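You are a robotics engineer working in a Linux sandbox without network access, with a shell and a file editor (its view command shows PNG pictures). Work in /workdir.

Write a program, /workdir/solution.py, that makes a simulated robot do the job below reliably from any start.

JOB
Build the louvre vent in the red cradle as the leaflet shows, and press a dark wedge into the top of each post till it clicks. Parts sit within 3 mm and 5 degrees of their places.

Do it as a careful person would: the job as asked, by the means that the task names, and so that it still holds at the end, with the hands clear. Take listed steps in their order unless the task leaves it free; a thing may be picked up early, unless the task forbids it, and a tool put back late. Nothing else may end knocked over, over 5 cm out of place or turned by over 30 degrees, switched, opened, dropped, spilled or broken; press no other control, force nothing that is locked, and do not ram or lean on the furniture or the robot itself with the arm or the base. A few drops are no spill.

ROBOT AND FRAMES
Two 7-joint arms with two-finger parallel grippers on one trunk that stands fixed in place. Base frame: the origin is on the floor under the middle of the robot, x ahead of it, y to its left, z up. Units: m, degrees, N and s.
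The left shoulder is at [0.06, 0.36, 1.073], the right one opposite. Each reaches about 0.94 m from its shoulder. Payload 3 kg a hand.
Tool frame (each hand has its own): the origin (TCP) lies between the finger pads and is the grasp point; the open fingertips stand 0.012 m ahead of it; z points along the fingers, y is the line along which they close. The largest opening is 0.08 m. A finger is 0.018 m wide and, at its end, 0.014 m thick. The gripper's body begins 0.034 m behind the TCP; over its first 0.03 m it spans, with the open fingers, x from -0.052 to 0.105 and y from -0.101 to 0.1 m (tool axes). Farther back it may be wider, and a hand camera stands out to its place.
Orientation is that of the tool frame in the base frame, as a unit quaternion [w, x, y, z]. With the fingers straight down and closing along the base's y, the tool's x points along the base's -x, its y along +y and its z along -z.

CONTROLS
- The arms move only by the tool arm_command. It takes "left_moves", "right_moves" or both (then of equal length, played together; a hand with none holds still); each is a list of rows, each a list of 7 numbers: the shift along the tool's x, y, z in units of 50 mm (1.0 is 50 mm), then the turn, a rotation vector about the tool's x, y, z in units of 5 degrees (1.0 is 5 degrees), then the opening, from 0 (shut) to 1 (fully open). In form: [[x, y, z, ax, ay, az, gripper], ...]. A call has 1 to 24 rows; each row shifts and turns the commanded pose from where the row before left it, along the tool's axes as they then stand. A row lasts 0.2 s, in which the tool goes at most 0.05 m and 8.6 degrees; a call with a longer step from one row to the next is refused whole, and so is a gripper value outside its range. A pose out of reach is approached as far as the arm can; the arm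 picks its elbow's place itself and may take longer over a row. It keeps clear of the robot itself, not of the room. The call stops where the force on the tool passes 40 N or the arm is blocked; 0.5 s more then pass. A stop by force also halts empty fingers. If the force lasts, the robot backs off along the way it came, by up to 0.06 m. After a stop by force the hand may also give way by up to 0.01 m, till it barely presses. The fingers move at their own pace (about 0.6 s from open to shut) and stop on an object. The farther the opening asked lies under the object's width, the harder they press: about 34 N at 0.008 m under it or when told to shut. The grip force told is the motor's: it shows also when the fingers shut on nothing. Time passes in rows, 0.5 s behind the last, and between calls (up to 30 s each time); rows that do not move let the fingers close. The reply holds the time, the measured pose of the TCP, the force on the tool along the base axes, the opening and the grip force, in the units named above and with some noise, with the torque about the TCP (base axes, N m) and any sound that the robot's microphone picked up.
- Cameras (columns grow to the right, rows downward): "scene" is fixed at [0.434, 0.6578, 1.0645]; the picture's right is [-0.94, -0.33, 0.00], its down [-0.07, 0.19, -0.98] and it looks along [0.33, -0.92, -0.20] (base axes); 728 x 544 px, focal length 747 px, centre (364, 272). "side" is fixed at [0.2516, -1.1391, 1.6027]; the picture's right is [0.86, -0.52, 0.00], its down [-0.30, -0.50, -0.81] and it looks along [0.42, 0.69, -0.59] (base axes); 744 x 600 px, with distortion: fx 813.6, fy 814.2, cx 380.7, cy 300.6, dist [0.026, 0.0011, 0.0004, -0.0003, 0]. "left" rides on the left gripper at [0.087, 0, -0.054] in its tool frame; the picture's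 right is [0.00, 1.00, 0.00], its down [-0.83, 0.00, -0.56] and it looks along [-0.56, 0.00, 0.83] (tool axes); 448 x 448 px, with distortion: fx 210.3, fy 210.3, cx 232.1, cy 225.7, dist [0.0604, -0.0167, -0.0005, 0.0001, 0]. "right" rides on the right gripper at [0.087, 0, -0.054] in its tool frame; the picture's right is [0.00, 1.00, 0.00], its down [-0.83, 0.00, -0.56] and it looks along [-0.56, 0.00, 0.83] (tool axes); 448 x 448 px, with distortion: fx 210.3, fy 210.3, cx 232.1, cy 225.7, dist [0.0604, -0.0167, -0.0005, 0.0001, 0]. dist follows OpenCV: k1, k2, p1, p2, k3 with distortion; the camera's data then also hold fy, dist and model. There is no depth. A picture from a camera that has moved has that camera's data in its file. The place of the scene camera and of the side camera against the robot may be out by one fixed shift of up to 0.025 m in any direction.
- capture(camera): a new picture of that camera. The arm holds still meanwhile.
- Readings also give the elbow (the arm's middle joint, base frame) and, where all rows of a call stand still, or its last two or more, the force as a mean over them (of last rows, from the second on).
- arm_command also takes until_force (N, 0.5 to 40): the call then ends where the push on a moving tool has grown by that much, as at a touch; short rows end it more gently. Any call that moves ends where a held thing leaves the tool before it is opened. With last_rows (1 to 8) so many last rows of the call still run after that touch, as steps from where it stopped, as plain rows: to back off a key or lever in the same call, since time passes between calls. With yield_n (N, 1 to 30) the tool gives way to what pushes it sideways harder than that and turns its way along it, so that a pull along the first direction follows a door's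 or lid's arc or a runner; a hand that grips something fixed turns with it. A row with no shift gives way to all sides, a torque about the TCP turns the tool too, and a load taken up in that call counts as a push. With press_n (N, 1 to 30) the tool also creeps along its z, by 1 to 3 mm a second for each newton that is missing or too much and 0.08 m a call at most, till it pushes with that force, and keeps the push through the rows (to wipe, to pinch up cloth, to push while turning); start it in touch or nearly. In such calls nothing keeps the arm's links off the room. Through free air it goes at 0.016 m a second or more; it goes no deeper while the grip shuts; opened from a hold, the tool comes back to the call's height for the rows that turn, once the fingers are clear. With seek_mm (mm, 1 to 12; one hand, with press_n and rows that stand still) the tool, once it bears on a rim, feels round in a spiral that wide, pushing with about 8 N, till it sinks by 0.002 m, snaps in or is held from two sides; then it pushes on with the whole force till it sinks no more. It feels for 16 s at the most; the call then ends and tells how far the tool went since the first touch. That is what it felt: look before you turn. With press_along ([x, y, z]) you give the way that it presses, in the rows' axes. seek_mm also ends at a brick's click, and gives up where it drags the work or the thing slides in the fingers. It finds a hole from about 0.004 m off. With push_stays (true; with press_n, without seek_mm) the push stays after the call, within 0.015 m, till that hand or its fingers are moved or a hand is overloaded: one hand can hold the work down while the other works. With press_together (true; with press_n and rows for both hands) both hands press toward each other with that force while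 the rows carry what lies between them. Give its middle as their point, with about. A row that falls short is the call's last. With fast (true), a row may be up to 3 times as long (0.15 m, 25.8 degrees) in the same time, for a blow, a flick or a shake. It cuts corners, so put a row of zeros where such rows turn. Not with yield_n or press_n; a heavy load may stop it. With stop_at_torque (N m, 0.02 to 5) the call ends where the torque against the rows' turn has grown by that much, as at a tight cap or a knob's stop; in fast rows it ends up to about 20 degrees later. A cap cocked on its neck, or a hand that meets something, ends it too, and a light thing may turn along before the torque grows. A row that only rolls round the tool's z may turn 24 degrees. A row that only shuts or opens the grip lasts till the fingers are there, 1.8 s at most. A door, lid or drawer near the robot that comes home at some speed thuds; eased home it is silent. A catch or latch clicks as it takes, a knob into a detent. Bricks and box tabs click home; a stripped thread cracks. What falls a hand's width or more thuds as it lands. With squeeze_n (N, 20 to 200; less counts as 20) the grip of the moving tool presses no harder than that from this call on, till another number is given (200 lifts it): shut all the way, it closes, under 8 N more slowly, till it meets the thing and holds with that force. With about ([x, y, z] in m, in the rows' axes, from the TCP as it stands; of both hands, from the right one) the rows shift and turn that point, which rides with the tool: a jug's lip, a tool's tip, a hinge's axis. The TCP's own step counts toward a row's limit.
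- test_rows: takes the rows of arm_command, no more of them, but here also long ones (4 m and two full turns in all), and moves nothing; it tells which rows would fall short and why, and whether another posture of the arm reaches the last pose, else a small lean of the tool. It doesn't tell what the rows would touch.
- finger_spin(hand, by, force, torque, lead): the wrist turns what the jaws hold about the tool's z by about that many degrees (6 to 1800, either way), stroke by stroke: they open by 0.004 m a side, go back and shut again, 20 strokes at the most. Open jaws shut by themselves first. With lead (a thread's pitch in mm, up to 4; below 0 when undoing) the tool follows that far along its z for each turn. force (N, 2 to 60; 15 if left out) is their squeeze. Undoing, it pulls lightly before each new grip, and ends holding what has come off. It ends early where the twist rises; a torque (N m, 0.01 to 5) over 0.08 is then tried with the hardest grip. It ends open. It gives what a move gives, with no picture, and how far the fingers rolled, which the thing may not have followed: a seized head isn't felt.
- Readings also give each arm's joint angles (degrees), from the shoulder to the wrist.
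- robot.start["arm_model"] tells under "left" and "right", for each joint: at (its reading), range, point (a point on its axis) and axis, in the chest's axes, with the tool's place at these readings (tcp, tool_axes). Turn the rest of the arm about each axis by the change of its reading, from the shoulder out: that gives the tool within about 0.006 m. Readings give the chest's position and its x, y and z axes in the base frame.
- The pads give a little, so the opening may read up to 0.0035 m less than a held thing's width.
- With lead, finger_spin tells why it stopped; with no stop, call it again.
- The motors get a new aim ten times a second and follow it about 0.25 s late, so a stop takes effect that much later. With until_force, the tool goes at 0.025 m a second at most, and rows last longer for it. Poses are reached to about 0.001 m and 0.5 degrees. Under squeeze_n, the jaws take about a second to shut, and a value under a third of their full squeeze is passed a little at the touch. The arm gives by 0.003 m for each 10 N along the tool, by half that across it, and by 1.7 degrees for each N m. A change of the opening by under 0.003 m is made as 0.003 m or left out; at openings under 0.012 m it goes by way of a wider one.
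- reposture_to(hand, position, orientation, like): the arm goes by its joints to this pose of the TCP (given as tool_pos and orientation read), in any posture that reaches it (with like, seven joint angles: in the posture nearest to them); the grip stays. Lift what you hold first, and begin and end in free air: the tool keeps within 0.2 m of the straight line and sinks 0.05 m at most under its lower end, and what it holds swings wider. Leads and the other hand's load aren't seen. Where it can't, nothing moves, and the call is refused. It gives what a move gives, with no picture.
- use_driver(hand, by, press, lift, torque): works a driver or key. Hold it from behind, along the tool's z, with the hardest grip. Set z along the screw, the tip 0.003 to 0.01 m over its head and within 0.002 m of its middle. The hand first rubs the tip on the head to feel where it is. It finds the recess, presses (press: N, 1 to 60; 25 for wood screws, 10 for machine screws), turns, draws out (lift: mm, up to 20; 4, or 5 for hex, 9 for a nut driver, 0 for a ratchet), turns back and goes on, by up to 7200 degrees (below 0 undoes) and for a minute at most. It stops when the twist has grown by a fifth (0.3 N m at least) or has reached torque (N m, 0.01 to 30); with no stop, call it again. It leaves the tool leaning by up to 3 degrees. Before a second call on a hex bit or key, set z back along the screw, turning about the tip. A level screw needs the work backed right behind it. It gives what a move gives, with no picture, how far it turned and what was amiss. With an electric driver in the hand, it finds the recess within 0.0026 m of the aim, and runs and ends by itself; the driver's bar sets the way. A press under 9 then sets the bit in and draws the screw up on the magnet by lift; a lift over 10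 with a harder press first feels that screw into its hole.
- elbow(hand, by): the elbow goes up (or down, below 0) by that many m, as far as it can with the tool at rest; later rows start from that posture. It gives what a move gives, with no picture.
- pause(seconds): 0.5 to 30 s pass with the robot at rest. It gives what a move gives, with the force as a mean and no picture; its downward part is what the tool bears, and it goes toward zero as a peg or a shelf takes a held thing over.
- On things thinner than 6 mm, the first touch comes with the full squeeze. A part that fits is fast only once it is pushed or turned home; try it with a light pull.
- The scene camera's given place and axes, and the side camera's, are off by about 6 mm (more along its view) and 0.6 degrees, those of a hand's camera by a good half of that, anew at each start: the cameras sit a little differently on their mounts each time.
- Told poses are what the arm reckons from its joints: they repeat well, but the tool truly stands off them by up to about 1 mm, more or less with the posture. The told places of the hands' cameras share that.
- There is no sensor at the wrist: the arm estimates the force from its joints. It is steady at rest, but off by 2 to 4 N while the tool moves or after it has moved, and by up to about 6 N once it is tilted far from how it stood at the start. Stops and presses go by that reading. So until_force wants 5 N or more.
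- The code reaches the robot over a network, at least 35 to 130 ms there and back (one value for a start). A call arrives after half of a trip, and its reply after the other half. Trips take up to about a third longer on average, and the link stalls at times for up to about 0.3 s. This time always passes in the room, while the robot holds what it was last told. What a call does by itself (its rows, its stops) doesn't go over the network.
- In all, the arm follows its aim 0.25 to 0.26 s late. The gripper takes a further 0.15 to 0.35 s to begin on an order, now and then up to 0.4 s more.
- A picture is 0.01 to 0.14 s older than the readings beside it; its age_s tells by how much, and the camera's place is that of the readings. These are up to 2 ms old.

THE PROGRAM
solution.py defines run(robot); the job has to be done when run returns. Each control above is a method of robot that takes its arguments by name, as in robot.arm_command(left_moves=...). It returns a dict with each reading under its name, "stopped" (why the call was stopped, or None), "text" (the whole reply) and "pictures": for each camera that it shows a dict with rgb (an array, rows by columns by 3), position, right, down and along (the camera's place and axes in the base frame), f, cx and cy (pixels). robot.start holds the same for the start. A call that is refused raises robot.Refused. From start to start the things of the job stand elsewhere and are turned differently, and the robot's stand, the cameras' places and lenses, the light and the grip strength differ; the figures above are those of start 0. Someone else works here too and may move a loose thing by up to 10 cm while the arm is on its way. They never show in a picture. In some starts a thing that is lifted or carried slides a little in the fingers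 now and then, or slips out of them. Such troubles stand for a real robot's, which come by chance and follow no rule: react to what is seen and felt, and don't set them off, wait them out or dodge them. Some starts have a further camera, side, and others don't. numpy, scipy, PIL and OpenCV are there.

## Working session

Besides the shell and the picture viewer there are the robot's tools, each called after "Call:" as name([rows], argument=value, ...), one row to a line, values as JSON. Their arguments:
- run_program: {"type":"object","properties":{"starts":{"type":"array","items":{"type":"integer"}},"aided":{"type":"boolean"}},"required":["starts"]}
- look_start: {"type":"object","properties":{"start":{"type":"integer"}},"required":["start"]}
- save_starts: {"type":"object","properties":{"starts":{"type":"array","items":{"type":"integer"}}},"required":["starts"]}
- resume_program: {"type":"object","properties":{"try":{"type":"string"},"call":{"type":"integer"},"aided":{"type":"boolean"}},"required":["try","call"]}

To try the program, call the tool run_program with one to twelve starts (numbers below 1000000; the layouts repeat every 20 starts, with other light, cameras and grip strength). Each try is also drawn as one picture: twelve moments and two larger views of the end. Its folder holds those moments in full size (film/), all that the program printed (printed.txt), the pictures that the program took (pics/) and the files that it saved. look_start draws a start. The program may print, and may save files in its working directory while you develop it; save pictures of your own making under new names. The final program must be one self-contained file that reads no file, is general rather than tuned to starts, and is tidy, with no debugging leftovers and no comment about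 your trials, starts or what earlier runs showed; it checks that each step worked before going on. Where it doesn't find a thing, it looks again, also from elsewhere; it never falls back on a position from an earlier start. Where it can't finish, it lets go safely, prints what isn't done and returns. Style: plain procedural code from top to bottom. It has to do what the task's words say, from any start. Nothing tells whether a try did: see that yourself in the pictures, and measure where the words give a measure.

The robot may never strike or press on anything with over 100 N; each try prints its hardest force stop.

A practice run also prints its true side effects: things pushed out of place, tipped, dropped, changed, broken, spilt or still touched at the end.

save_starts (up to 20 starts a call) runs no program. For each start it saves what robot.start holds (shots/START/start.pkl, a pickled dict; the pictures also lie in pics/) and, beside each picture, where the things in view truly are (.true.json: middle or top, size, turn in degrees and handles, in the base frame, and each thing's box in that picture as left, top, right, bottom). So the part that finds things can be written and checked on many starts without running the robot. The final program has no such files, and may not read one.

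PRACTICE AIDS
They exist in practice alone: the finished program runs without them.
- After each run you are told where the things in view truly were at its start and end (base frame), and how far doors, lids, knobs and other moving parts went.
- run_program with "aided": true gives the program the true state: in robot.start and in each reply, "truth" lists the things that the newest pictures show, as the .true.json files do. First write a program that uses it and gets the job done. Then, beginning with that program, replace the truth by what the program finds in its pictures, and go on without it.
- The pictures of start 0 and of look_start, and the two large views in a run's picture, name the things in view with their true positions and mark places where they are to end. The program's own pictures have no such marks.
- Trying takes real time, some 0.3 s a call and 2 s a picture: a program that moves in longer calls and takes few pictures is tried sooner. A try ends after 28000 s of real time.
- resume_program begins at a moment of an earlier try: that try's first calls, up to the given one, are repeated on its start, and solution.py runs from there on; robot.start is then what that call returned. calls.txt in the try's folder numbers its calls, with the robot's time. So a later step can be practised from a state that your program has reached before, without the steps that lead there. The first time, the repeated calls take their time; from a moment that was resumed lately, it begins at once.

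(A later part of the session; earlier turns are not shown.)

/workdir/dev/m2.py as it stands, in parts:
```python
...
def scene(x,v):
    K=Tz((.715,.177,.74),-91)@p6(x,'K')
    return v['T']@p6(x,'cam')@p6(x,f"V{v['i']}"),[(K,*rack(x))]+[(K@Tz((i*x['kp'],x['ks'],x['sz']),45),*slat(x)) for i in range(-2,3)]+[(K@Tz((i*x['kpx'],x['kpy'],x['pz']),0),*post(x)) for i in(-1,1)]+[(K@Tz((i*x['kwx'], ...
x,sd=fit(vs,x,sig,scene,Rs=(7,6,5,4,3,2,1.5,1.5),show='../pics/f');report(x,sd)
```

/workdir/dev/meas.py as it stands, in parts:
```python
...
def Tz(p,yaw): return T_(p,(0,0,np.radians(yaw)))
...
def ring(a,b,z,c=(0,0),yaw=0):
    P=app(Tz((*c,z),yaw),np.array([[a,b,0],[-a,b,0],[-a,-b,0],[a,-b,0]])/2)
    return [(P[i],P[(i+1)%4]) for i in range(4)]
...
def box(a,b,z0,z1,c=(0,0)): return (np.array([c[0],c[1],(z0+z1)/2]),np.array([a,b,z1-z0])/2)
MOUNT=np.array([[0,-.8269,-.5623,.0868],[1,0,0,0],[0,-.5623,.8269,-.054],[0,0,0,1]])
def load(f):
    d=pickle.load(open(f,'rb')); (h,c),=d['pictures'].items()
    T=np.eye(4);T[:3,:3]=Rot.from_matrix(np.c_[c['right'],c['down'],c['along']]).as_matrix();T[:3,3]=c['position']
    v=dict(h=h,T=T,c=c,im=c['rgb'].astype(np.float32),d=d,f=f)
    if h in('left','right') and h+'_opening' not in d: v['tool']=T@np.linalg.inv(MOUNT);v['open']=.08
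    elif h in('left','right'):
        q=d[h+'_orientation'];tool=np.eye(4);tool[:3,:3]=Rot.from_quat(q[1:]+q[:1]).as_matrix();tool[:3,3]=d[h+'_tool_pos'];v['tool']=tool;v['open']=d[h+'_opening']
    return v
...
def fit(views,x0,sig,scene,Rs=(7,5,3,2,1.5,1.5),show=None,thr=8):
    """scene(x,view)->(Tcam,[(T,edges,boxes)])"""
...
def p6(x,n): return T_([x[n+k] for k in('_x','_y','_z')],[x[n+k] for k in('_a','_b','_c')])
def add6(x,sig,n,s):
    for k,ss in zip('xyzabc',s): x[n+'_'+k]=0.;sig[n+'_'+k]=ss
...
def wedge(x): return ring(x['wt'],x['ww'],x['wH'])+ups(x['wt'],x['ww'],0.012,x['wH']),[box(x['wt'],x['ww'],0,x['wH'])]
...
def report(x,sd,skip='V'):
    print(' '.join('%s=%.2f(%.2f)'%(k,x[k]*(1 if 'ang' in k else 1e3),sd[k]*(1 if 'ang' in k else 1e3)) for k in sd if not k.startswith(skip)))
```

Call:
resume_program(try="004_start1", call=137)

```text
start 1: the program ran to its end; ended at 211 s after 13 calls; force stops 0; side effects: lv post0 is still touched; picture: runs/005_start1/film.png
truly, at the start (base frame, m): red vent cradle middle [0.703, -0.249, 0.755], turned 134.0 degrees; dark bottom rail middle [0.741, -0.49, 0.762], turned -7.0 degrees; light top rail middle [0.769, -0.62, 0.759], turned 162.0 degrees; pale slat middle [0.765, 0.16, 0.804], turned -47.0 degrees; pale slat middle [0.763, 0.116, 0.804], turned -47.0 degrees; pale slat middle [0.762, 0.072, 0.804], turned -47.0 degrees; pale slat middle [0.76, 0.028, 0.804], turned -47.0 degrees; pale slat middle [0.758, -0.016, 0.804], turned -47.0 degrees; tenoned post middle [0.685, 0.165, 0.812], turned -92.0 degrees; tenoned post middle [0.678, -0.015, 0.812], turned -92.0 degrees; dark wedge middle [0.682, 0.1, 0.773], turned -92.0 degrees; dark wedge middle [0.681, 0.05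, 0.773], turned -92.0 degrees; slat rack middle [0.722, 0.073, 0.754], turned -92.0 degrees; orange work shirt middle [0.723, 0.43, 0.751], its own corners (two of the hem, then the upper outer ends) [[0.88, 0.476, 0.748], [0.88, 0.384, 0.75], [0.778, 0.33, 0.75], [0.778, 0.531, 0.75]], the middle of its top edge [0.906, 0.43, 0.742], 29% lying open; vent rail board middle [0.736, -0.532, 0.744], turned -97.0 degrees
truly, at the end (base frame, m): red vent cradle middle [0.701, -0.25, 0.755], turned 134.0 degrees; dark bottom rail middle [0.701, -0.25, 0.773], turned -46.0 degrees; light top rail middle [0.769, -0.62, 0.759], turned 162.0 degrees; pale slat middle [0.765, 0.16, 0.804], turned -47.0 degrees; pale slat middle [0.763, 0.116, 0.804], turned -47.0 degrees; pale slat middle [0.762, 0.072, 0.804], turned -47.0 degrees; pale slat middle [0.76, 0.028, 0.804], turned -47.0 degrees; pale slat middle [0.677, -0.226, 0.825], turned -1.0 degrees; tenoned post middle [0.3, 0.8, 1.272], turned -90.0 degrees; tenoned post middle [0.622, -0.169, 0.829], turned -46.0 degrees; dark wedge middle [0.683, 0.1, 0.773], turned -92.0 degrees; dark wedge middle [0.622, -0.169, 0.892], turned -46.0 degrees; slat rack middle [0.722, 0.073, 0.754], turned -92.0 degrees; vent rail board middle [0.736, -0.532, 0.744], turned -97.0 degrees; louvre vent leaflet middle [1.035, -0.197, 0.873], turned -82.0 degrees
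{'left_joint angles', 'left_orientation', 'right_orientation', 'left_wrist_force', 'right_opening', 'chest position', "right joints allow a turn about the tool's z of", 'left_opening', 'left_tool_pos', 'stopped', 'text', 'left_wrist_torque', 'left_gripper_force', 'right_elbow', 'right_gripper_force', 'right_joint angles', 'arm_model', 'right_tool_pos', 't', 'chest axes', 'right_wrist_torque', 'pictures', 'left_elbow', 'right_wrist_force'}
start 198.8 [0.6242, -0.1677, 0.9274] [-0.7, -0.5, -0.4] None {} 
move right [ 0.6242 -0.1677  0.9324] err [ 0.1 -0.2 -1. ] [ 0.   -0.   -0.11] None F [-0.9, -0.2, -0.7] t 199.7 real 1.38 [] [-49.3, 69.0, 86.5, 110.9, -71.4, 79.6, 15.3]
move right [ 0.6221 -0.1701  0.9314] err [0.5 0.2 0.4] [-0.    0.    0.11] None F [-0.4, -0.1, -0.3] t 200.5 real 1.46 [] [-49.9, 68.8, 86.7, 111.4, -71.3, 79.5, 15.2]
snap 1 right  real 0.82
move right [ 0.6226 -0.1699  0.9018] err [0.1 0.5 7.6] [0. 0. 0.] stopped in row 7 (right hand): the force on the tool changed by as much as was asked; the commanded pose now lies on the row's line, as far along as the tool got F [-1.7, 0.3, 1.2] t 202.7 real 5.94 [] [-49.3, 70.3, 84.7, 111.7, -73.4, 78.2, 15.8]
touch 202.7 [0.6227, -0.1694, 0.9094] [-1.7, 0.3, 1.2] stopped in row 7 (right hand): the force on the tool changed by as much as was asked; the commanded pose now lies on the row's line, as far along as the tool got {'stopped in row 7 (right hand)': "the force on the tool changed by as much as was asked; the commanded pose now lies on the row's line, as far along as the tool got"}  (right hand): the force on the tool changed by as much as was asked; the commanded pose now lies on the row's line, as far along as the tool got
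press 203.5 [0.6226, -0.1692, 0.9093] [-2.4, 0.1, 4.9] None {} 
press 204.3 [0.6225, -0.1693, 0.9092] [-1.7, 1.3, 8.6] None {} 
press 205.1 [0.6228, -0.169, 0.909] [-3.9, 0.1, 13.0] None {} 
press 205.9 [0.6227, -0.169, 0.9082] [-3.7, -0.1, 15.5] None {'heard': 'snap'} ard: snap
press 206.7 [0.6228, -0.1689, 0.9082] [-5.6, -1.5, 19.8] None {} 
press 207.5 [0.623, -0.1688, 0.9082] [-6.0, -2.2, 24.2] None {} 
press 208.3 [0.6228, -0.1689, 0.9082] [-5.4, -2.0, 27.8] None {} 
press 209.2 [0.6228, -0.1689, 0.9081] [-5.6, -2.4, 31.9] None {} 
grip right 0.3 0.0244 0.1 [-1.7, -0.2, 0.1] 211.3
open 211.3 [0.6229, -0.1688, 0.9083] [-1.7, -0.2, 0.1] None {'left_mean force': [-0.44, 0.02, -3.19], 'right_mean force': [-1.75, -0.29, 0.26]}
```

```bash
cd /workdir/dev; cat > m3.py <<'E'
from meas import *
import json
# nominal mount from settled pictures
Ms=[]
for f in sorted(glob.glob('../runs/004_start1/snap*.pkl')):
    v=load(f)
    if 'tool' in v: Ms.append(np.linalg.inv(v['tool'])@v['T'])
Ms=np.array(Ms);print(np.median(Ms,0).round(5)[:3],Ms.std(0).round(5)[:3,3])
def pads(x,o):
    e=[]
    for s in(-1,1):
        f=lambda a,b:(np.array([a[0],s*(o+a[1]),a[2]]),np.array([b[0],s*(o+b[1]),b[2]]))
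        e+=[f((.008,.0015,x['fz']),(.008,.0075,x['fz'])),f((.0088,x['fb'],-.005),(.0088,x['fb'],.007)),f((.0088,x['fo'],-.005),(.0088,x['fo'],.007)),f((-.0088,.001,x['fr']),(-.0088,.007,x['fr']))]
    e+=[(np.array([x['hx'],-.05,-.037]),np.array([x['hx'],.05,-.037]))]
    return e,[]
vs=[load(f) for f in sorted(glob.glob('../runs/004_start1/snap*right*.pkl')) if '_w' in f]
vs+=[load(f) for f in sorted(glob.glob('../runs/004_start1/snap*right*.pkl'))[-1:]]
x=dict(kL=.236,kW=.136,kH=.029,sl=.0415,sw=.0075,pl=.0155,pw=.0235,wl=.0055,ww_=.0215,dep=.0,wt=.0066,ww=.02,wH=.032)
sig={k:.002 for k in x}
for k in 'kL kW kH wH'.split(): sig[k]=.0001
add6(x,sig,'K',[.003,.003,.0005,0,0,.02]);add6(x,sig,'cam',[.004]*3+[.007]*3)
vs=vs[:3]
for i,v in enumerate(vs): v['i']=i
def scene(x,v):
    K=Tz((.722,.073,.74),-92)@p6(x,'K');z=.029-x['dep']
    e=ring(x['kL'],x['kW'],.029)+ring(x['sl'],x['sw'],z,(.088,.04),45)+ring(x['pl'],x['pw'],z,(.09,-.04))+ring(x['pl'],x['pw'],z,(-.09,-.04))+(ring(x['wl'],x['ww_'],z,(.025,-.04)) if v['i']==2 else [])
    return v['T']@p6(x,'cam'),[(K,e,[box(.236,.136,0,.026)])]+[(K@Tz((i*.025,-.04,.017),0),*wedge(x)) for i in((-1,1) if v['i']<2 else (-1,))]
x,sd=fit(vs,x,sig,scene,Rs=(7,6,5,4,3,2,1.5,1.5));report(x,sd)
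# fingers over the 40 start pictures
rows=[]
for s in range(20):
    st=pickle.load(open(f'../shots/{s}/start.pkl','rb'))
    for h in('left','right'):
        c=st['pictures'][h];rows.append(dict(h=h,T=MOUNT,c=c,im=c['rgb'].astype(np.float32),nof=True,i=len(rows)))
x=dict(fz=.0112,fb=.0088,fo=.014,fr=-.0065,hx=.02);sig={k:.001 for k in x}
for v in rows: add6(x,sig,f"V{v['i']}",[.002]*3+[.005]*3)
import meas
out=[]
for v in rows:
    x1=dict(fz=.0112,fb=.0088,fo=.014,fr=-.0065,hx=.02);s1={k:.0003 for k in x1};add6(x1,s1,'cam',[.002]*3+[.005]*3)
    import io,contextlib
    with contextlib.redirect_stdout(io.StringIO()):
        r,_=fit([v],x1,s1,lambda x,v:(MOUNT@p6(x,'cam'),[(np.eye(4),*pads(x,.04))]),Rs=(12,8,5,3,2,1.5))
    out.append([r[k]*1e3 for k in r])
out=np.array(out);print(list(r));print(np.median(out,0).round(2));print(out.std(0).round(2));print(out[:12].round(1))
E
python3 m3.py
```

```text
[[-3.3000e-04 -8.2657e-01 -5.6283e-01  8.5050e-02]
 [ 1.0000e+00 -7.3000e-04  2.9000e-04 -4.0000e-05]
 [-6.9000e-04 -5.6283e-01  8.2658e-01 -5.1750e-02]] [0.00019 0.00021 0.00018]
n 738 med 0.145
kL=236.00(0.10) kW=136.00(0.10) kH=29.00(0.10) sl=41.24(1.81) sw=7.04(0.90) pl=14.78(0.17) pw=22.71(0.22) wl=5.15(0.44) ww_=21.02(1.18) dep=0.84(0.11) wt=6.54(0.15) ww=19.27(0.43) wH=32.01(0.09) K_x=-1.14(2.41) K_y=2.63(2.38) K_z=-0.11(0.50) K_c=0.66(6.54) cam_x=-1.98(2.46) cam_y=0.46(1.99) cam_z=-8.83(1.41) cam_a=4.00(2.02) cam_b=1.93(3.69) cam_c=1.74(5.39)
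['fz', 'fb', 'fo', 'fr', 'hx', 'cam_x', 'cam_y', 'cam_z', 'cam_a', 'cam_b', 'cam_c']
[11.2   8.83 13.93 -6.5  20.01 -0.42 -0.64 -1.81  0.49 -0.39 -0.13]
[0.02 0.07 0.06 0.06 0.02 1.15 1.32 2.05 0.92 2.26 2.2 ]
[[11.2  8.8 13.9 -6.5 20.   0.5 -2.7 -3.9  1.2  0.5  0.1]
 [11.1  8.7 14.  -6.5 20.  -1.7 -1.  -3.2  0.9  2.3  4.4]
 [11.2  8.7 14.  -6.5 20.   0.4 -1.6 -1.1  0.7  0.3 -0.2]
 [11.1  8.8 13.8 -6.5 20.  -2.1 -2.1 -6.3  1.1 -1.9 -0.6]
 [11.2  8.8 13.9 -6.5 20.  -1.4 -0.4 -1.5  0.  -3.2 -2. ]
 [11.2  8.8 13.9 -6.5 20.  -2.1  0.3 -2.8 -0.6 -2.  -0.1]
 [11.2  8.8 14.  -6.5 20.  -1.7 -1.   0.5  0.8 -1.   0.9]
 [11.2  8.8 14.  -6.5 20.  -0.1  0.8 -1.1 -0.5 -0.8 -1. ]
 [11.2  8.8 13.9 -6.5 20.  -2.1 -1.7 -2.   0.5 -1.2  1. ]
 [11.2  8.9 13.9 -6.6 20.  -0.1  1.2 -1.   0.  -0.3 -0.1]
 [11.2  9.  13.9 -6.7 20.  -0.7  0.1 -0.4  1.6 -1.6 -1.6]
 [11.2  8.8 13.8 -6.5 20.  -1.5 -1.  -6.4  0.4 -0.4  1.2]]
```

```bash
cd /workdir; ls; ls dev runs; cat dev/base0.py; cat dev/meas.py
```

```text
dev
dump.py
pics
runs
shots
solution.py
start0
dev:
base0.py
e1.py
e2.py
e3.py
e4.py
m1.py
m2.py
m3.py
meas.py
mont.py

runs:
002_start4
003_start0
004_start1
005_start1
import os, time, pickle
import numpy as np, cv2
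from scipy.spatial.transform import Rotation as Rot

def quat_R(q): return Rot.from_quat([q[1],q[2],q[3],q[0]]).as_matrix()
def rv(v): return Rot.from_rotvec(v).as_matrix()
def Rz(d): return rv([0,0,np.radians(d)])
def down(yaw=0,tilt=0): return Rz(yaw)@np.diag([-1.,1,-1])@rv([0,np.radians(tilt),0])
S={}
def pose(h): return np.array(S['r'][h+'_tool_pos']),quat_R(S['r'][h+'_orientation'])
def rows_to(p0,R0,p,R,g,step=0.049,ang=8.4):
    w=Rot.from_matrix(R0.T@R).as_rotvec()
    n=int(max(1,np.ceil(np.linalg.norm(p-p0)/step),np.ceil(np.degrees(np.linalg.norm(w))/ang)))
    return [list((R0@rv(w*i/n)).T@(p-p0)/n/0.05)+list(np.degrees(w)/n/5)+[g] for i in range(n)]
def move(h,p,R,g=1,step=0.049,**kw):
    rows=rows_to(*pose(h),np.array(p,float),R,g,step)
    for i in range(0,len(rows),24):
        t=time.time()
        S['r']=S['robot'].arm_command(**{h+'_moves':[[float(x) for x in r] for r in rows[i:i+24]]},**kw)
    q,Q=pose(h)
    print('move',h,np.round(p,4),'err',np.round((q-p)*1e3,1),np.round(np.degrees(Rot.from_matrix(Q@R.T).as_rotvec()),2),S['r']['stopped'],'F',S['r'][h+'_wrist_force'],'t',S['r']['t'],'real %.2f'%(time.time()-t),list(S['r']['pictures']),S['r'][h+'_joint angles'])
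    return S['r']
N=[0]
def snap(c,tag=''):
    t=time.time()
    r=S['robot'].capture(camera=c)
    N[0]+=1
    d={k:v for k,v in S['r'].items() if k!='pictures'}
    d['pictures']={k:dict(v) for k,v in r['pictures'].items()}
    pickle.dump(d,open('snap%03d_%s_%s.pkl'%(N[0],c,tag),'wb'))
    print('snap',N[0],c,tag,'real %.2f'%(time.time()-t))
    return r
def things(name): return [t for t in S['robot'].start['truth'] if t['name']==name]

def grip(h,g,n=1,**kw):
    S['r']=S['robot'].arm_command(**{h+'_moves':[[0,0,0,0,0,0,g]]*n},**kw)
    print('grip',h,g,S['r'][h+'_opening'],S['r'][h+'_gripper_force'],S['r'][h+'_wrist_force'],S['r']['t'])
def axes(z,y):
    z=np.array(z,float);z/=np.linalg.norm(z);y=np.array(y,float);y-=z*(y@z);y/=np.linalg.norm(y)
    return np.c_[np.cross(y,z),y,z]
"""offline: parametric edge fit to measure the parts"""
import numpy as np, cv2, pickle, glob, sys
from scipy.spatial.transform import Rotation as Rot
from scipy.ndimage import map_coordinates
def T_(p=(0,0,0),w=(0,0,0)):
    T=np.eye(4);T[:3,:3]=Rot.from_rotvec(w).as_matrix();T[:3,3]=p;return T
def Tz(p,yaw): return T_(p,(0,0,np.radians(yaw)))
def app(T,P): return P@T[:3,:3].T+T[:3,3]
def ring(a,b,z,c=(0,0),yaw=0):
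    P=app(Tz((*c,z),yaw),np.array([[a,b,0],[-a,b,0],[-a,-b,0],[a,-b,0]])/2)
    return [(P[i],P[(i+1)%4]) for i in range(4)]
def ups(a,b,z0,z1,c=(0,0)):
    return [(np.array([c[0]+i*a/2,c[1]+j*b/2,z0]),np.array([c[0]+i*a/2,c[1]+j*b/2,z1])) for i in(-1,1) for j in(-1,1)]
def box(a,b,z0,z1,c=(0,0)): return (np.array([c[0],c[1],(z0+z1)/2]),np.array([a,b,z1-z0])/2)
MOUNT=np.array([[0,-.8269,-.5623,.0868],[1,0,0,0],[0,-.5623,.8269,-.054],[0,0,0,1]])
def load(f):
    d=pickle.load(open(f,'rb')); (h,c),=d['pictures'].items()
    T=np.eye(4);T[:3,:3]=Rot.from_matrix(np.c_[c['right'],c['down'],c['along']]).as_matrix();T[:3,3]=c['position']
    v=dict(h=h,T=T,c=c,im=c['rgb'].astype(np.float32),d=d,f=f)
    if h in('left','right') and h+'_opening' not in d: v['tool']=T@np.linalg.inv(MOUNT);v['open']=.08
    elif h in('left','right'):
        q=d[h+'_orientation'];tool=np.eye(4);tool[:3,:3]=Rot.from_quat(q[1:]+q[:1]).as_matrix();tool[:3,3]=d[h+'_tool_pos'];v['tool']=tool;v['open']=d[h+'_opening']
    return v
def proj(c,Tc,P):
    Q=(P-Tc[:3,3])@Tc[:3,:3];z=np.maximum(Q[:,2],1e-3);x=Q[:,0]/z;y=Q[:,1]/z
    k1,k2,p1,p2,k3=c.get('dist',np.zeros(5));r=np.minimum(x*x+y*y,3);s=1+k1*r+k2*r*r
    return np.c_[c['f']*(x*s+2*p1*x*y+p2*(r+2*x*x))+c['cx'],c.get('fy',c['f'])*(y*s+p1*(r+2*y*y)+2*p2*x*y)+c['cy']]+PIX,Q[:,2]
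PIX=-0.5
def hidden(C,P,solids,shrink=0.0004):
    out=np.zeros(len(P),bool)
    for T,(c,h) in solids:
        o=(C-T[:3,3])@T[:3,:3]-c;d=(P-C)@T[:3,:3];d[np.abs(d)<1e-9]=1e-9;h=h-shrink
        a=(-h-o)/d;b=(h-o)/d;t0=np.minimum(a,b).max(1);t1=np.maximum(a,b).min(1)
        out|=(t0<t1)&(t0<1)&(t1>0)
    return out
def finger_solids(v):
    if 'tool' not in v: return []
    o=v['open']/2
    return [(v['tool'],b) for s in(-1,1) for b in (box(.024,.018,-.01,.013,(0,s*(o+.007))),box(.028,.03,-.04,-.008,(0,s*(o+.016))))]+[(v['tool'],box(.07,.2,-.1,-.031))]
def search(im,px,n,R):
    s=np.arange(-R-1,R+1.01,0.5);t=np.c_[-n[:,1],n[:,0]]
    prof=0
    for k in(-1,0,1):
        g=px[:,None]+s[None,:,None]*n[:,None]+k*t[:,None]
        prof=prof+cv2.remap(im,g[...,0].astype(np.float32),g[...,1].astype(np.float32),cv2.INTER_CUBIC,borderMode=cv2.BORDER_REPLICATE)/3
    G=np.linalg.norm(prof[:,2:]-prof[:,:-2],axis=2);s=s[1:-1]
    pk=(G[:,1:-1]>=G[:,2:])&(G[:,1:-1]>G[:,:-2])
    sc=G[:,1:-1]*pk*np.exp(-0.5*(s[1:-1]/R)**2);i=sc.argmax(1)+1;k=np.arange(len(px))
    a,b,c=G[k,i-1],G[k,i],G[k,i+1]
    return s[i]+0.25*(a-c)/np.minimum(a-2*b+c,-1e-6),b*(sc.max(1)>0)
def fit(views,x0,sig,scene,Rs=(7,5,3,2,1.5,1.5),show=None,thr=8):
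    """scene(x,view)->(Tcam,[(T,edges,boxes)])"""
    keys=list(x0);x=dict(x0);free=[k for k in keys if sig.get(k,0)>0]
    for R in Rs:
        obs=[]
        for v in views:
            Tc,bodies=scene(x,v);E=np.concatenate([app(T,np.array(e)) for T,e,_ in bodies if len(e)])
            a,za=proj(v['c'],Tc,E[:,0]);b,zb=proj(v['c'],Tc,E[:,1])
            n=np.clip((np.linalg.norm(a-b,axis=1)/3).astype(int),1,60);idx=np.repeat(np.arange(len(E)),n);u=np.concatenate([(np.arange(k)+1)/(k+1) for k in n])
            P=E[idx,0]+(E[idx,1]-E[idx,0])*u[:,None];px,z=proj(v['c'],Tc,P);t=proj(v['c'],Tc,P+(E[idx,1]-E[idx,0])*1e-3)[0]-px
            t/=np.linalg.norm(t,axis=1)[:,None]+1e-12;nn=np.c_[-t[:,1],t[:,0]];H,W=v['im'].shape[:2]
            ok=(z>0.02)&(px>4).all(1)&(px[:,0]<W-4)&(px[:,1]<H-4)&~hidden(Tc[:3,3],P,[(T,b) for T,_,bs in bodies for b in bs]+([] if v.get('nof') else finger_solids(v)))
            idx,u,px,nn=idx[ok],u[ok],px[ok],nn[ok]
            if len(u)==0: obs.append(None);continue
            d,g=search(cv2.GaussianBlur(v['im'],(0,0),0.6),px,nn,R);ok=g>thr
            obs.append((idx[ok],u[ok],(px+d[:,None]*nn)[ok],nn[ok],np.minimum(g[ok]/30,1)))
        def res(x):
            r=[]
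            for v,o in zip(views,obs):
                if o is None: continue
                Tc,bodies=scene(x,v);E=np.concatenate([app(T,np.array(e)) for T,e,_ in bodies if len(e)]);idx,u,m,nn,w=o
                r.append(((proj(v['c'],Tc,E[idx,0]+(E[idx,1]-E[idx,0])*u[:,None])[0]-m)*nn).sum(1))
            return np.concatenate(r)
        w0=np.concatenate([o[4] for o in obs if o is not None]);r=res(x)
        J=np.array([(res({**x,k:x[k]+sig[k]*1e-3})-r)/1e-3 for k in free]).T
        e=np.array([(x[k]-x0[k])/sig[k] for k in free]);dx=np.zeros(len(free))
        for it in range(8):
            rr=r+J@dx;w=w0/(1+(rr/(0.3*R))**2)**2/0.5**2/5
            A=J.T@(J*w[:,None])+np.eye(len(free));dx=np.linalg.solve(A,-J.T@(w*r)-e)
        for k,d in zip(free,dx): x[k]+=d*sig[k]
    print('n',len(r),'med',np.median(np.abs(rr)).round(3))
    sd=dict(zip(free,np.sqrt(np.diag(np.linalg.inv(A)))*np.array([sig[k] for k in free])))
    if show:
        ims=[]
        for v,o in zip(views,obs):
            im=cv2.resize(v['c']['rgb'][...,::-1],None,fx=3,fy=3,interpolation=cv2.INTER_CUBIC)
            if o is not None:
                Tc,bodies=scene(x,v);E=np.concatenate([app(T,np.array(e)) for T,e,_ in bodies if len(e)]);idx,u,m,nn,w=o
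                for p in proj(v['c'],Tc,E[idx,0]+(E[idx,1]-E[idx,0])*u[:,None])[0]: cv2.circle(im,tuple(np.round((p+.5)*3-.5).astype(int)),1,(0,255,255),-1)
            ims.append(im)
        for i,im in enumerate(ims): cv2.imwrite(f'{show}{i}.png',im)
    return x,sd
def p6(x,n): return T_([x[n+k] for k in('_x','_y','_z')],[x[n+k] for k in('_a','_b','_c')])
def add6(x,sig,n,s):
    for k,ss in zip('xyzabc',s): x[n+'_'+k]=0.;sig[n+'_'+k]=ss
def cradle(x):
    L,W,h,H=x['cL'],x['cW'],x['ch'],x['cH'];fl,fw,pl,pw=x['cfl'],x['cfw'],x['cpl'],x['cpw']
    e=ring(L,W,h)[::2]+ring(fl,fw,H)+ring(fl,fw,h)[::2]+ring(pl,pw,h)+ring(pl,pw,H-x['ccd'])+ups(L,W,0,h)
    return e,[box(L,W,0,h)]+[box(fl,(fw-pw)/2,h,H-.003,(0,s*(fw+pw)/4)) for s in(-1,1)]+[box((fl-pl)/2,fw,h,H-.003,(s*(fl+pl)/4,0)) for s in(-1,1)]+[box(fl,.015,h,H,(0,s*(fw-.015)/2)) for s in(-1,1)]
def rail(x,n,under=False):
    L,W,H=x[n+'L'],x[n+'W'],x[n+'H'];e=ring(L,W,H)+ring(L,W,0)+ups(L,W,0,H)
    z=0 if under else H-x.get(n+'c',0);u='u' if under else ''
    for i in range(-2,3): e+=ring(x[n+u+'sl'],x[n+u+'sw'],z,(i*x[n+'p'],0),x[n+'ang'])
    for s in(-1,1): e+=ring(x[n+u+'ml'],x[n+u+'mw'],z,(s*x[n+'m'],0))
    return e,[box(L,W,0,H-x.get(n+'c',0))]+[box(L,.003,0,H,(0,s*(W/2-.0015))) for s in(-1,1)]+[box(.003,W,0,H,(s*(L/2-.0015),0)) for s in(-1,1)]
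def post(x):
    a,b,t0,t1,H=x['pa'],x['pb'],x['pt0'],x['pt1'],x['pH'];ta,tb,k=x['pta'],x['ptb'],x['pk']
    e=ring(a,b,t0)+ring(a,b,t1)+ups(a,b,t0,t1)+ups(ta,tb,0,t0)+ring(ta-.0008,tb-.0008,.0004)+ups(x['pua'],x['pub'],t1,H)+ring(x['pua']-.0008,x['pub']-.0008,H-.0004)[1::2]+ups(k,x['pub'],x['pkz'],H)+ring(k,x['pub'],x['pkz'])[::2]
    return e,[box(a,b,t0,t1),box(ta,tb,0.001,t0),box(x['pua'],x['pub'],t1,x['pkz'])]+[box((x['pua']-k)/2,x['pub'],t1,H-.001,(s*(x['pua']+k)/4,0)) for s in(-1,1)]
def slat(x): return ring(.04-.0008,.0052,.1096)+ring(.0392,.0052,.0004)+ups(.04,.006,0.001,.109),[box(.04,.006,0.0005,.1095)]
def wedge(x): return ring(x['wt'],x['ww'],x['wH'])+ups(x['wt'],x['ww'],0.012,x['wH']),[box(x['wt'],x['ww'],0,x['wH'])]
def rack(x): return ring(x['kL'],x['kW'],x['kH'])+ups(x['kL'],x['kW'],0,x['kH']),[box(x['kL'],x['kW'],0,x['kH'])]
def report(x,sd,skip='V'):
    print(' '.join('%s=%.2f(%.2f)'%(k,x[k]*(1 if 'ang' in k else 1e3),sd[k]*(1 if 'ang' in k else 1e3)) for k in sd if not k.startswith(skip)))
```

```bash
cd /workdir; cat dump.py; cat dev/mont.py; python3 - <<'E'
import pickle
s=pickle.load(open('shots/0/start.pkl','rb'))
for k,v in s.items():
    if k=='pictures':
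        for c,p in v.items():
            print(c,{a:(b if a!='rgb' else b.shape) for a,b in p.items()})
    else: print(k,v)
E
cat shots/0/pics/000_scene.true.json | head -c 3000
```

```text
import json,glob,pickle,sys
for s in range(20):
    T={}
    for f in glob.glob(f'shots/{s}/pics/*.true.json'):
        for t in json.load(open(f))['things']:
            T[(t['name'],tuple(t['centre']))]=t
    st=pickle.load(open(f'shots/{s}/start.pkl','rb'))
    print('---',s,st['left_tool_pos'],st['right_tool_pos'],st['chest position'],st['pictures']['scene']['position'],st['pictures']['side']['position'] if 'side' in st['pictures'] else None)
    for k,t in sorted(T.items()):
        print('   ',t['name'],t['centre'],t.get('size'),t.get('yaw'),t.get('tilt'),t.get('foot_top_z'))
import sys,cv2,numpy as np,glob
# usage: mont.py out cols scale files...
out,cols,sc=sys.argv[1],int(sys.argv[2]),float(sys.argv[3])
ims=[]
for f in sys.argv[4:]:
    im=cv2.imread(f); im=cv2.resize(im,None,fx=sc,fy=sc,interpolation=cv2.INTER_CUBIC if sc>1 else cv2.INTER_AREA)
    cv2.putText(im,f.split('/')[-1][:-4],(4,14),0,0.5,(0,255,255),1); ims.append(im)
H=max(i.shape[0] for i in ims);W=max(i.shape[1] for i in ims)
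ims=[np.pad(i,((0,H-i.shape[0]),(0,W-i.shape[1]),(0,0))) for i in ims]
while len(ims)%cols: ims.append(np.zeros_like(ims[0]))
cv2.imwrite(out,np.vstack([np.hstack(ims[i:i+cols]) for i in range(0,len(ims),cols)]))
stopped None
text t: 0.0
left_tool_pos: [0.5347, 0.2422, 1.0119]
left_orientation: [0.0, 0.0, 1.0, 0.0]
left_wrist_force: [0.0, 0.0, 0.0]
left_wrist_torque: [0.0, 0.0, 0.0]
left_opening: 0.08
left_gripper_force: 0.1
left_joint angles: [7.5, -5.8, 6.4, 134.6, 0.8, 51.1, 13.2]
left_elbow: [0.1081, 0.344, 1.3959]
right_tool_pos: [0.49, -0.2499, 1.0073]
right_orientation: [-0.001, 0.002, 1.0, 0.0]
right_wrist_force: [0.0, 0.0, 0.0]
right_wrist_torque: [0.0, 0.0, 0.0]
right_opening: 0.08
right_gripper_force: 0.1
right_joint angles: [7.6, -13.0, 6.8, 143.1, 2.0, 49.8, 13.0]
right_elbow: [0.067, -0.3491, 1.3989]
chest position: [0.0, -0.0002, 1.073]
chest axes: [[1.0, -0.0004, 0.0], [0.0004, 1.0, 0.0], [0.0, 0.0, 1.0]]
t 0.0
left_tool_pos [0.5347, 0.2422, 1.0119]
left_orientation [0.0, 0.0, 1.0, 0.0]
left_wrist_force [0.0, 0.0, 0.0]
left_wrist_torque [0.0, 0.0, 0.0]
left_opening 0.08
left_gripper_force 0.1
left_joint angles [7.5, -5.8, 6.4, 134.6, 0.8, 51.1, 13.2]
left_elbow [0.1081, 0.344, 1.3959]
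right_tool_pos [0.49, -0.2499, 1.0073]
right_orientation [-0.001, 0.002, 1.0, 0.0]
right_wrist_force [0.0, 0.0, 0.0]
right_wrist_torque [0.0, 0.0, 0.0]
right_opening 0.08
right_gripper_force 0.1
right_joint angles [7.6, -13.0, 6.8, 143.1, 2.0, 49.8, 13.0]
right_elbow [0.067, -0.3491, 1.3989]
chest position [0.0, -0.0002, 1.073]
chest axes [[1.0, -0.0004, 0.0], [0.0004, 1.0, 0.0], [0.0, 0.0, 1.0]]
scene {'position': array([0.434 , 0.6578, 1.0645]), 'right': array([-0.9429, -0.333 ,  0.    ]), 'down': array([-0.0664,  0.188 , -0.9799]), 'along': array([ 0.3263, -0.924 , -0.1994]), 'f': 747.3, 'cx': 364.0, 'cy': 272.0, 'age_s': 0.115, 'rgb': (544, 728, 3)}
right {'position': array([ 0.4039, -0.2498,  1.0612]), 'right': array([2.2e-03, 1.0e+00, 8.0e-04]), 'down': array([ 0.8275, -0.0023,  0.5615]), 'along': array([ 5.615e-01, -6.000e-04, -8.275e-01]), 'f': 210.3, 'cx': 232.1, 'cy': 225.7, 'fy': 210.3, 'dist': array([ 0.0604, -0.0167, -0.0005,  0.0001,  0.    ]), 'model': 'radial', 'age_s': 0.12, 'rgb': (448, 448, 3)}
left {'position': array([0.4476, 0.2423, 1.0654]), 'right': array([3.e-04, 1.e+00, 9.e-04]), 'down': array([ 8.268e-01, -7.000e-04,  5.624e-01]), 'along': array([ 5.624e-01,  5.000e-04, -8.268e-01]), 'f': 210.3, 'cx': 232.1, 'cy': 225.7, 'fy': 210.3, 'dist': array([ 0.0604, -0.0167, -0.0005,  0.0001,  0.    ]), 'model': 'radial', 'age_s': 0.114, 'rgb': (448, 448, 3)}
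side {'position': array([ 0.2516, -1.1391,  1.6027]), 'right': array([ 0.8551, -0.5185,  0.    ]), 'down': array([-0.3035, -0.5006, -0.8107]), 'along': array([ 0.4203,  0.6932, -0.5854]), 'f': 813.6, 'cx': 380.7, 'cy': 300.6, 'fy': 814.2, 'dist': array([ 0.026 ,  0.0011,  0.0004, -0.0003,  0.    ]), 'model': 'radial', 'age_s': 0.139, 'rgb': (600, 744, 3)}
arm_model {'left': {'at': [7.46, -5.81, 6.37, 134.63, 0.84, 51.14, 13.24], 'range': [[-164.0, 164.0], [-99.0, 99.0], [-164.0, 164.0], [6.0, 174.0], [-164.0, 164.0], [-33.0, 179.0], [-209.0, 119.0]], 'point': [[0.06, 0.36, 0.0], [0.06, 0.36, 0.0], [0.0283, 0.3642, 0.3144], [0.108, 0.3445, 0.3227], [0.4491, 0.2628, 0.146], [0.4491, 0.2628, 0.146], [0.5347, 0.2425, 0.039]], 'axis': [[0.0, 0.0, -1.0], [0.1299, 0.9915, 0.0], [0.1004, -0.0132, -0.9949], [0.2385, 0.9711, 0.0112], [-0.7579, 0.1789, 0.6273], [0.2295, 0.9733, -0.0002], [0.0, 0.0002, 1.0]], 'slides': [False, False, False, False, False, False, False], 'tcp': [0.5348, 0.2425, -0.061], 'tool_axes': [[-1.0, 0.0004, 0.0], [0.0004, 1.0, -0.0002], [0.0, -0.0002, -1.0]]}, 'right': {'at': [7.56, -12.96, 6.76, 143.11, 2.0, 49.85, 12.99], 'range': [[-164.0, 164.0], [-99.0, 99.0], [-164.0, 164.0], [6.0, 174.0], [-164.0, 164.0], [-33.0, 179.0], [-209.0, 119.0]], 'point': [[0.06, -0.36, 0.0], [0.06, -0.36, 0.0], [-0.0103, -0.3693, 0.3079], [0.0676, -0.3492, 0.3263], [0.4047, -0.2692, 0.1413], [0.4047, -0.2692, 0.1413], [0.4904, -0.2497, 0.0342]], 'axis': [[0.0, 0.0, 1.0], [-0.1315, 0.9913, 0.0], [-0.2224, -0.0295, 0.9745], [-0.2444, 0.9693, -0.0264], [0.7444, 0.1701, -0.6457], [-0.2226, 0.9749, 0.0002], [-0.0011, -0.0001, -1.0]], 'slides': [False, False, False, False, False, False, False], 'tcp': [0.4903, -0.2497, -0.0658], 'tool_axes': [[-1.0, 0.0023, 0.0011], [0.0023, 1.0, -0.0001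], [-0.0011, -0.0001, -1.0]]}}
{"time_s": 0.0, "things": [{"name": "red vent cradle", "centre": [0.732, -0.197, 0.755], "size": [0.31, 0.12, 0.03], "yaw": -159.0, "tilt": 0, "foot_top_z": [0.74, 0.77], "box": [288, 344, 516, 393]}, {"name": "dark bottom rail", "centre": [0.705, -0.459, 0.76], "size": [0.27, 0.044, 0.026], "yaw": -13.0, "tilt": 10, "foot_top_z": [0.74, 0.78], "box": [372, 291, 539, 343]}, {"name": "light top rail", "centre": [0.824, -0.595, 0.759], "size": [0.27, 0.044, 0.02], "yaw": -178.0, "tilt": 0, "foot_top_z": [0.749, 0.769], "box": [331, 280, 482, 306]}, {"name": "pale slat", "centre": [0.78, 0.154, 0.804], "size": [0.04, 0.006, 0.11], "yaw": -41.0, "tilt": 0, "foot_top_z": [0.749, 0.859], "box": [185, 362, 211, 480]}, {"name": "pale slat", "centre": [0.783, 0.111, 0.804], "size": [0.04, 0.006, 0.11], "yaw": -41.0, "tilt": 0, "foot_top_z": [0.749, 0.859], "box": [210, 347, 234, 458]}, {"name": "pale slat", "centre": [0.786, 0.067, 0.804], "size": [0.04, 0.006, 0.11], "yaw": -41.0, "tilt": 0, "foot_top_z": [0.749, 0.859], "box": [231, 335, 254, 438]}, {"name": "pale slat", "centre": [0.789, 0.023, 0.804], "size": [0.04, 0.006, 0.11], "yaw": -41.0, "tilt": 0, "foot_top_z": [0.749, 0.859], "box": [250, 323, 272, 392]}, {"name": "pale slat", "centre": [0.792, -0.021, 0.804], "size": [0.04, 0.006, 0.11], "yaw": -41.0, "tilt": 0, "foot_top_z": [0.749, 0.859], "box": [268, 313, 289, 360]}, {"name": "tenoned post", "centre": [0.7, 0.151, 0.812], "size": [0.026, 0.044, 0.121], "yaw": -86.0, "tilt": 0, "foot_top_z": [0.752, 0.873], "box": [252, 358, 317, 493]}, {"name": "tenoned post", "centre": [0.712, -0.028, 0.812], "size": [0.026, 0.044, 0.121], "yaw": -86.0, "tilt": 0, "foot_top_z": [0.752, 0.873], "box": [326, 306, 375, 411]}, {"name": "dark wedge", "centre":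 [0.705, 0.086, 0.773], "size": [0.007, 0.02, 0.032], "yaw": -86.0, "tilt": 0, "foot_top_z": [0.757, 0.789], "box": [317, 428, 325, 452]}, {"name": "dark wedge", "centre": [0.708, 0.037, 0.773], "size": [0.007, 0.02, 0.032], "yaw": -86.0, "tilt": 0, "foot_top_z": [0.757, 0.789], "box": [320, 407, 342, 431]}, {"name": "orange work shirt", "centre": [0.723, 0.43, 0.751], "corners": [[0.564, 0.292, 0.747], [0.887, 0.289, 0.752], [0.885, 0.572, 0.75], [0.566, 0.567, 0.766]], "top_z": 0.773, "own_corners": [[0.88, 0.475, 0.748], [0.881, 0.383, 0.75], [0.778, 0.33, 0.75], [0.778, 0.53, 0.75]], "lies_open": 0.29, "neck": [0.906, 0.43, 0.742], "box": [0, 537, 47, 544]}, {"name": "slat rack", "centre": [0.746, 0.064, 0.754], "size": [0.24, 0.14, 0.029], "yaw": -86.0, "tilt": 0, "foot_top_z": [0.74, 0.769], "box": [151, 391, 386, 538]}]}
```

View /workdir/start0/pics/000_side.png

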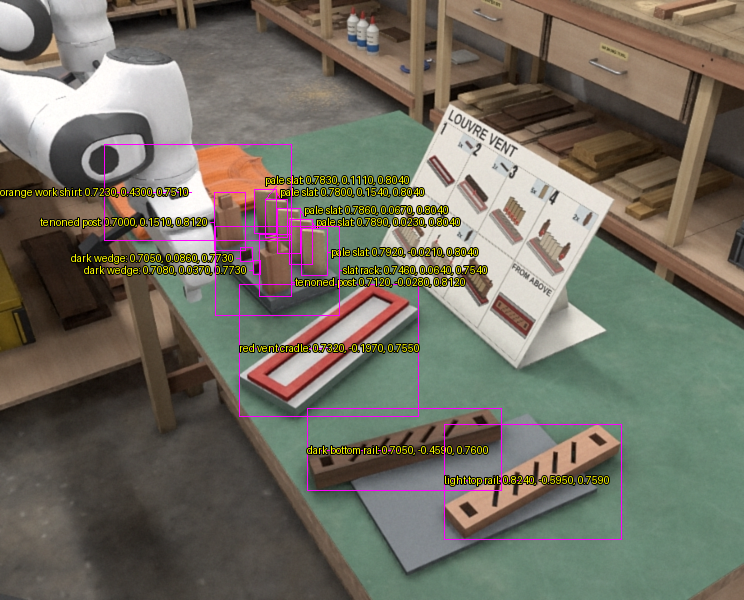

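```bash
cd /workdir; ls runs/002_start4 runs/003_start0 runs/004_start1 | head -150; python3 dev/mont.py /tmp/a.png 4 0.8 shots/{0,3,5,8}/pics/000_left.png shots/{0,3,5,8}/pics/000_right.png
```

```text
runs/002_start4:
calls.txt
film
film.png
pics
printed.txt
snap001_right_.pkl
snap002_right_.pkl
snap003_right_.pkl
snap004_right_.pkl
snap005_right_.pkl
snap006_right_.pkl
snap007_right_.pkl
snap008_right_.pkl
snap009_left_.pkl
snap010_left_.pkl
snap011_left_.pkl
snap012_left_.pkl
snap013_left_.pkl
snap014_left_.pkl
solution.py

runs/003_start0:
calls.txt
film
film.png
pics
printed.txt
snap001_left_fing.pkl
snap002_left_fing.pkl
snap003_left_fing.pkl
snap004_left_fing.pkl
snap005_left_fing.pkl
snap006_left_pale.pkl
snap007_left_pale.pkl
snap008_left_pale.pkl
snap009_left_pale.pkl
snap010_scene_pale.pkl
snap011_scene_pale.pkl
snap012_scene_pale.pkl
snap013_left_teno.pkl
snap014_left_teno.pkl
snap015_left_teno.pkl
snap016_left_teno.pkl
snap017_scene_teno.pkl
snap018_scene_teno.pkl
snap019_scene_teno.pkl
snap020_left_dark.pkl
snap021_left_dark.pkl
snap022_left_dark.pkl
snap023_left_dark.pkl
snap024_scene_dark.pkl
snap025_scene_dark.pkl
snap026_scene_dark.pkl
snap027_right_top.pkl
snap028_right_top.pkl
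snap029_left_under.pkl
snap030_left_under.pkl
snap031_left_under.pkl
snap032_left_under.pkl
snap033_left_under.pkl
solution.py

runs/004_start1:
calls.txt
film
film.png
pics
printed.txt
snap001_right_held.pkl
snap002_right_above.pkl
snap003_right_in.pkl
snap004_right_out.pkl
snap005_right_held.pkl
snap006_right_above.pkl
snap007_right_in.pkl
snap008_right_out.pkl
snap009_right_held.pkl
snap010_right_above.pkl
snap011_right_in.pkl
snap012_right_out.pkl
snap013_right_held.pkl
snap014_right_above.pkl
snap015_right_in.pkl
snap016_right_out.pkl
snap017_right_w.pkl
snap018_right_w.pkl
snap019_right_w.pkl
snap020_scene_w.pkl
snap021_scene_w.pkl
snap022_right_above.pkl
snap023_right_in.pkl
snap024_right_out.pkl
snap025_right_out.pkl
snap026_right_out.pkl
solution.py
```

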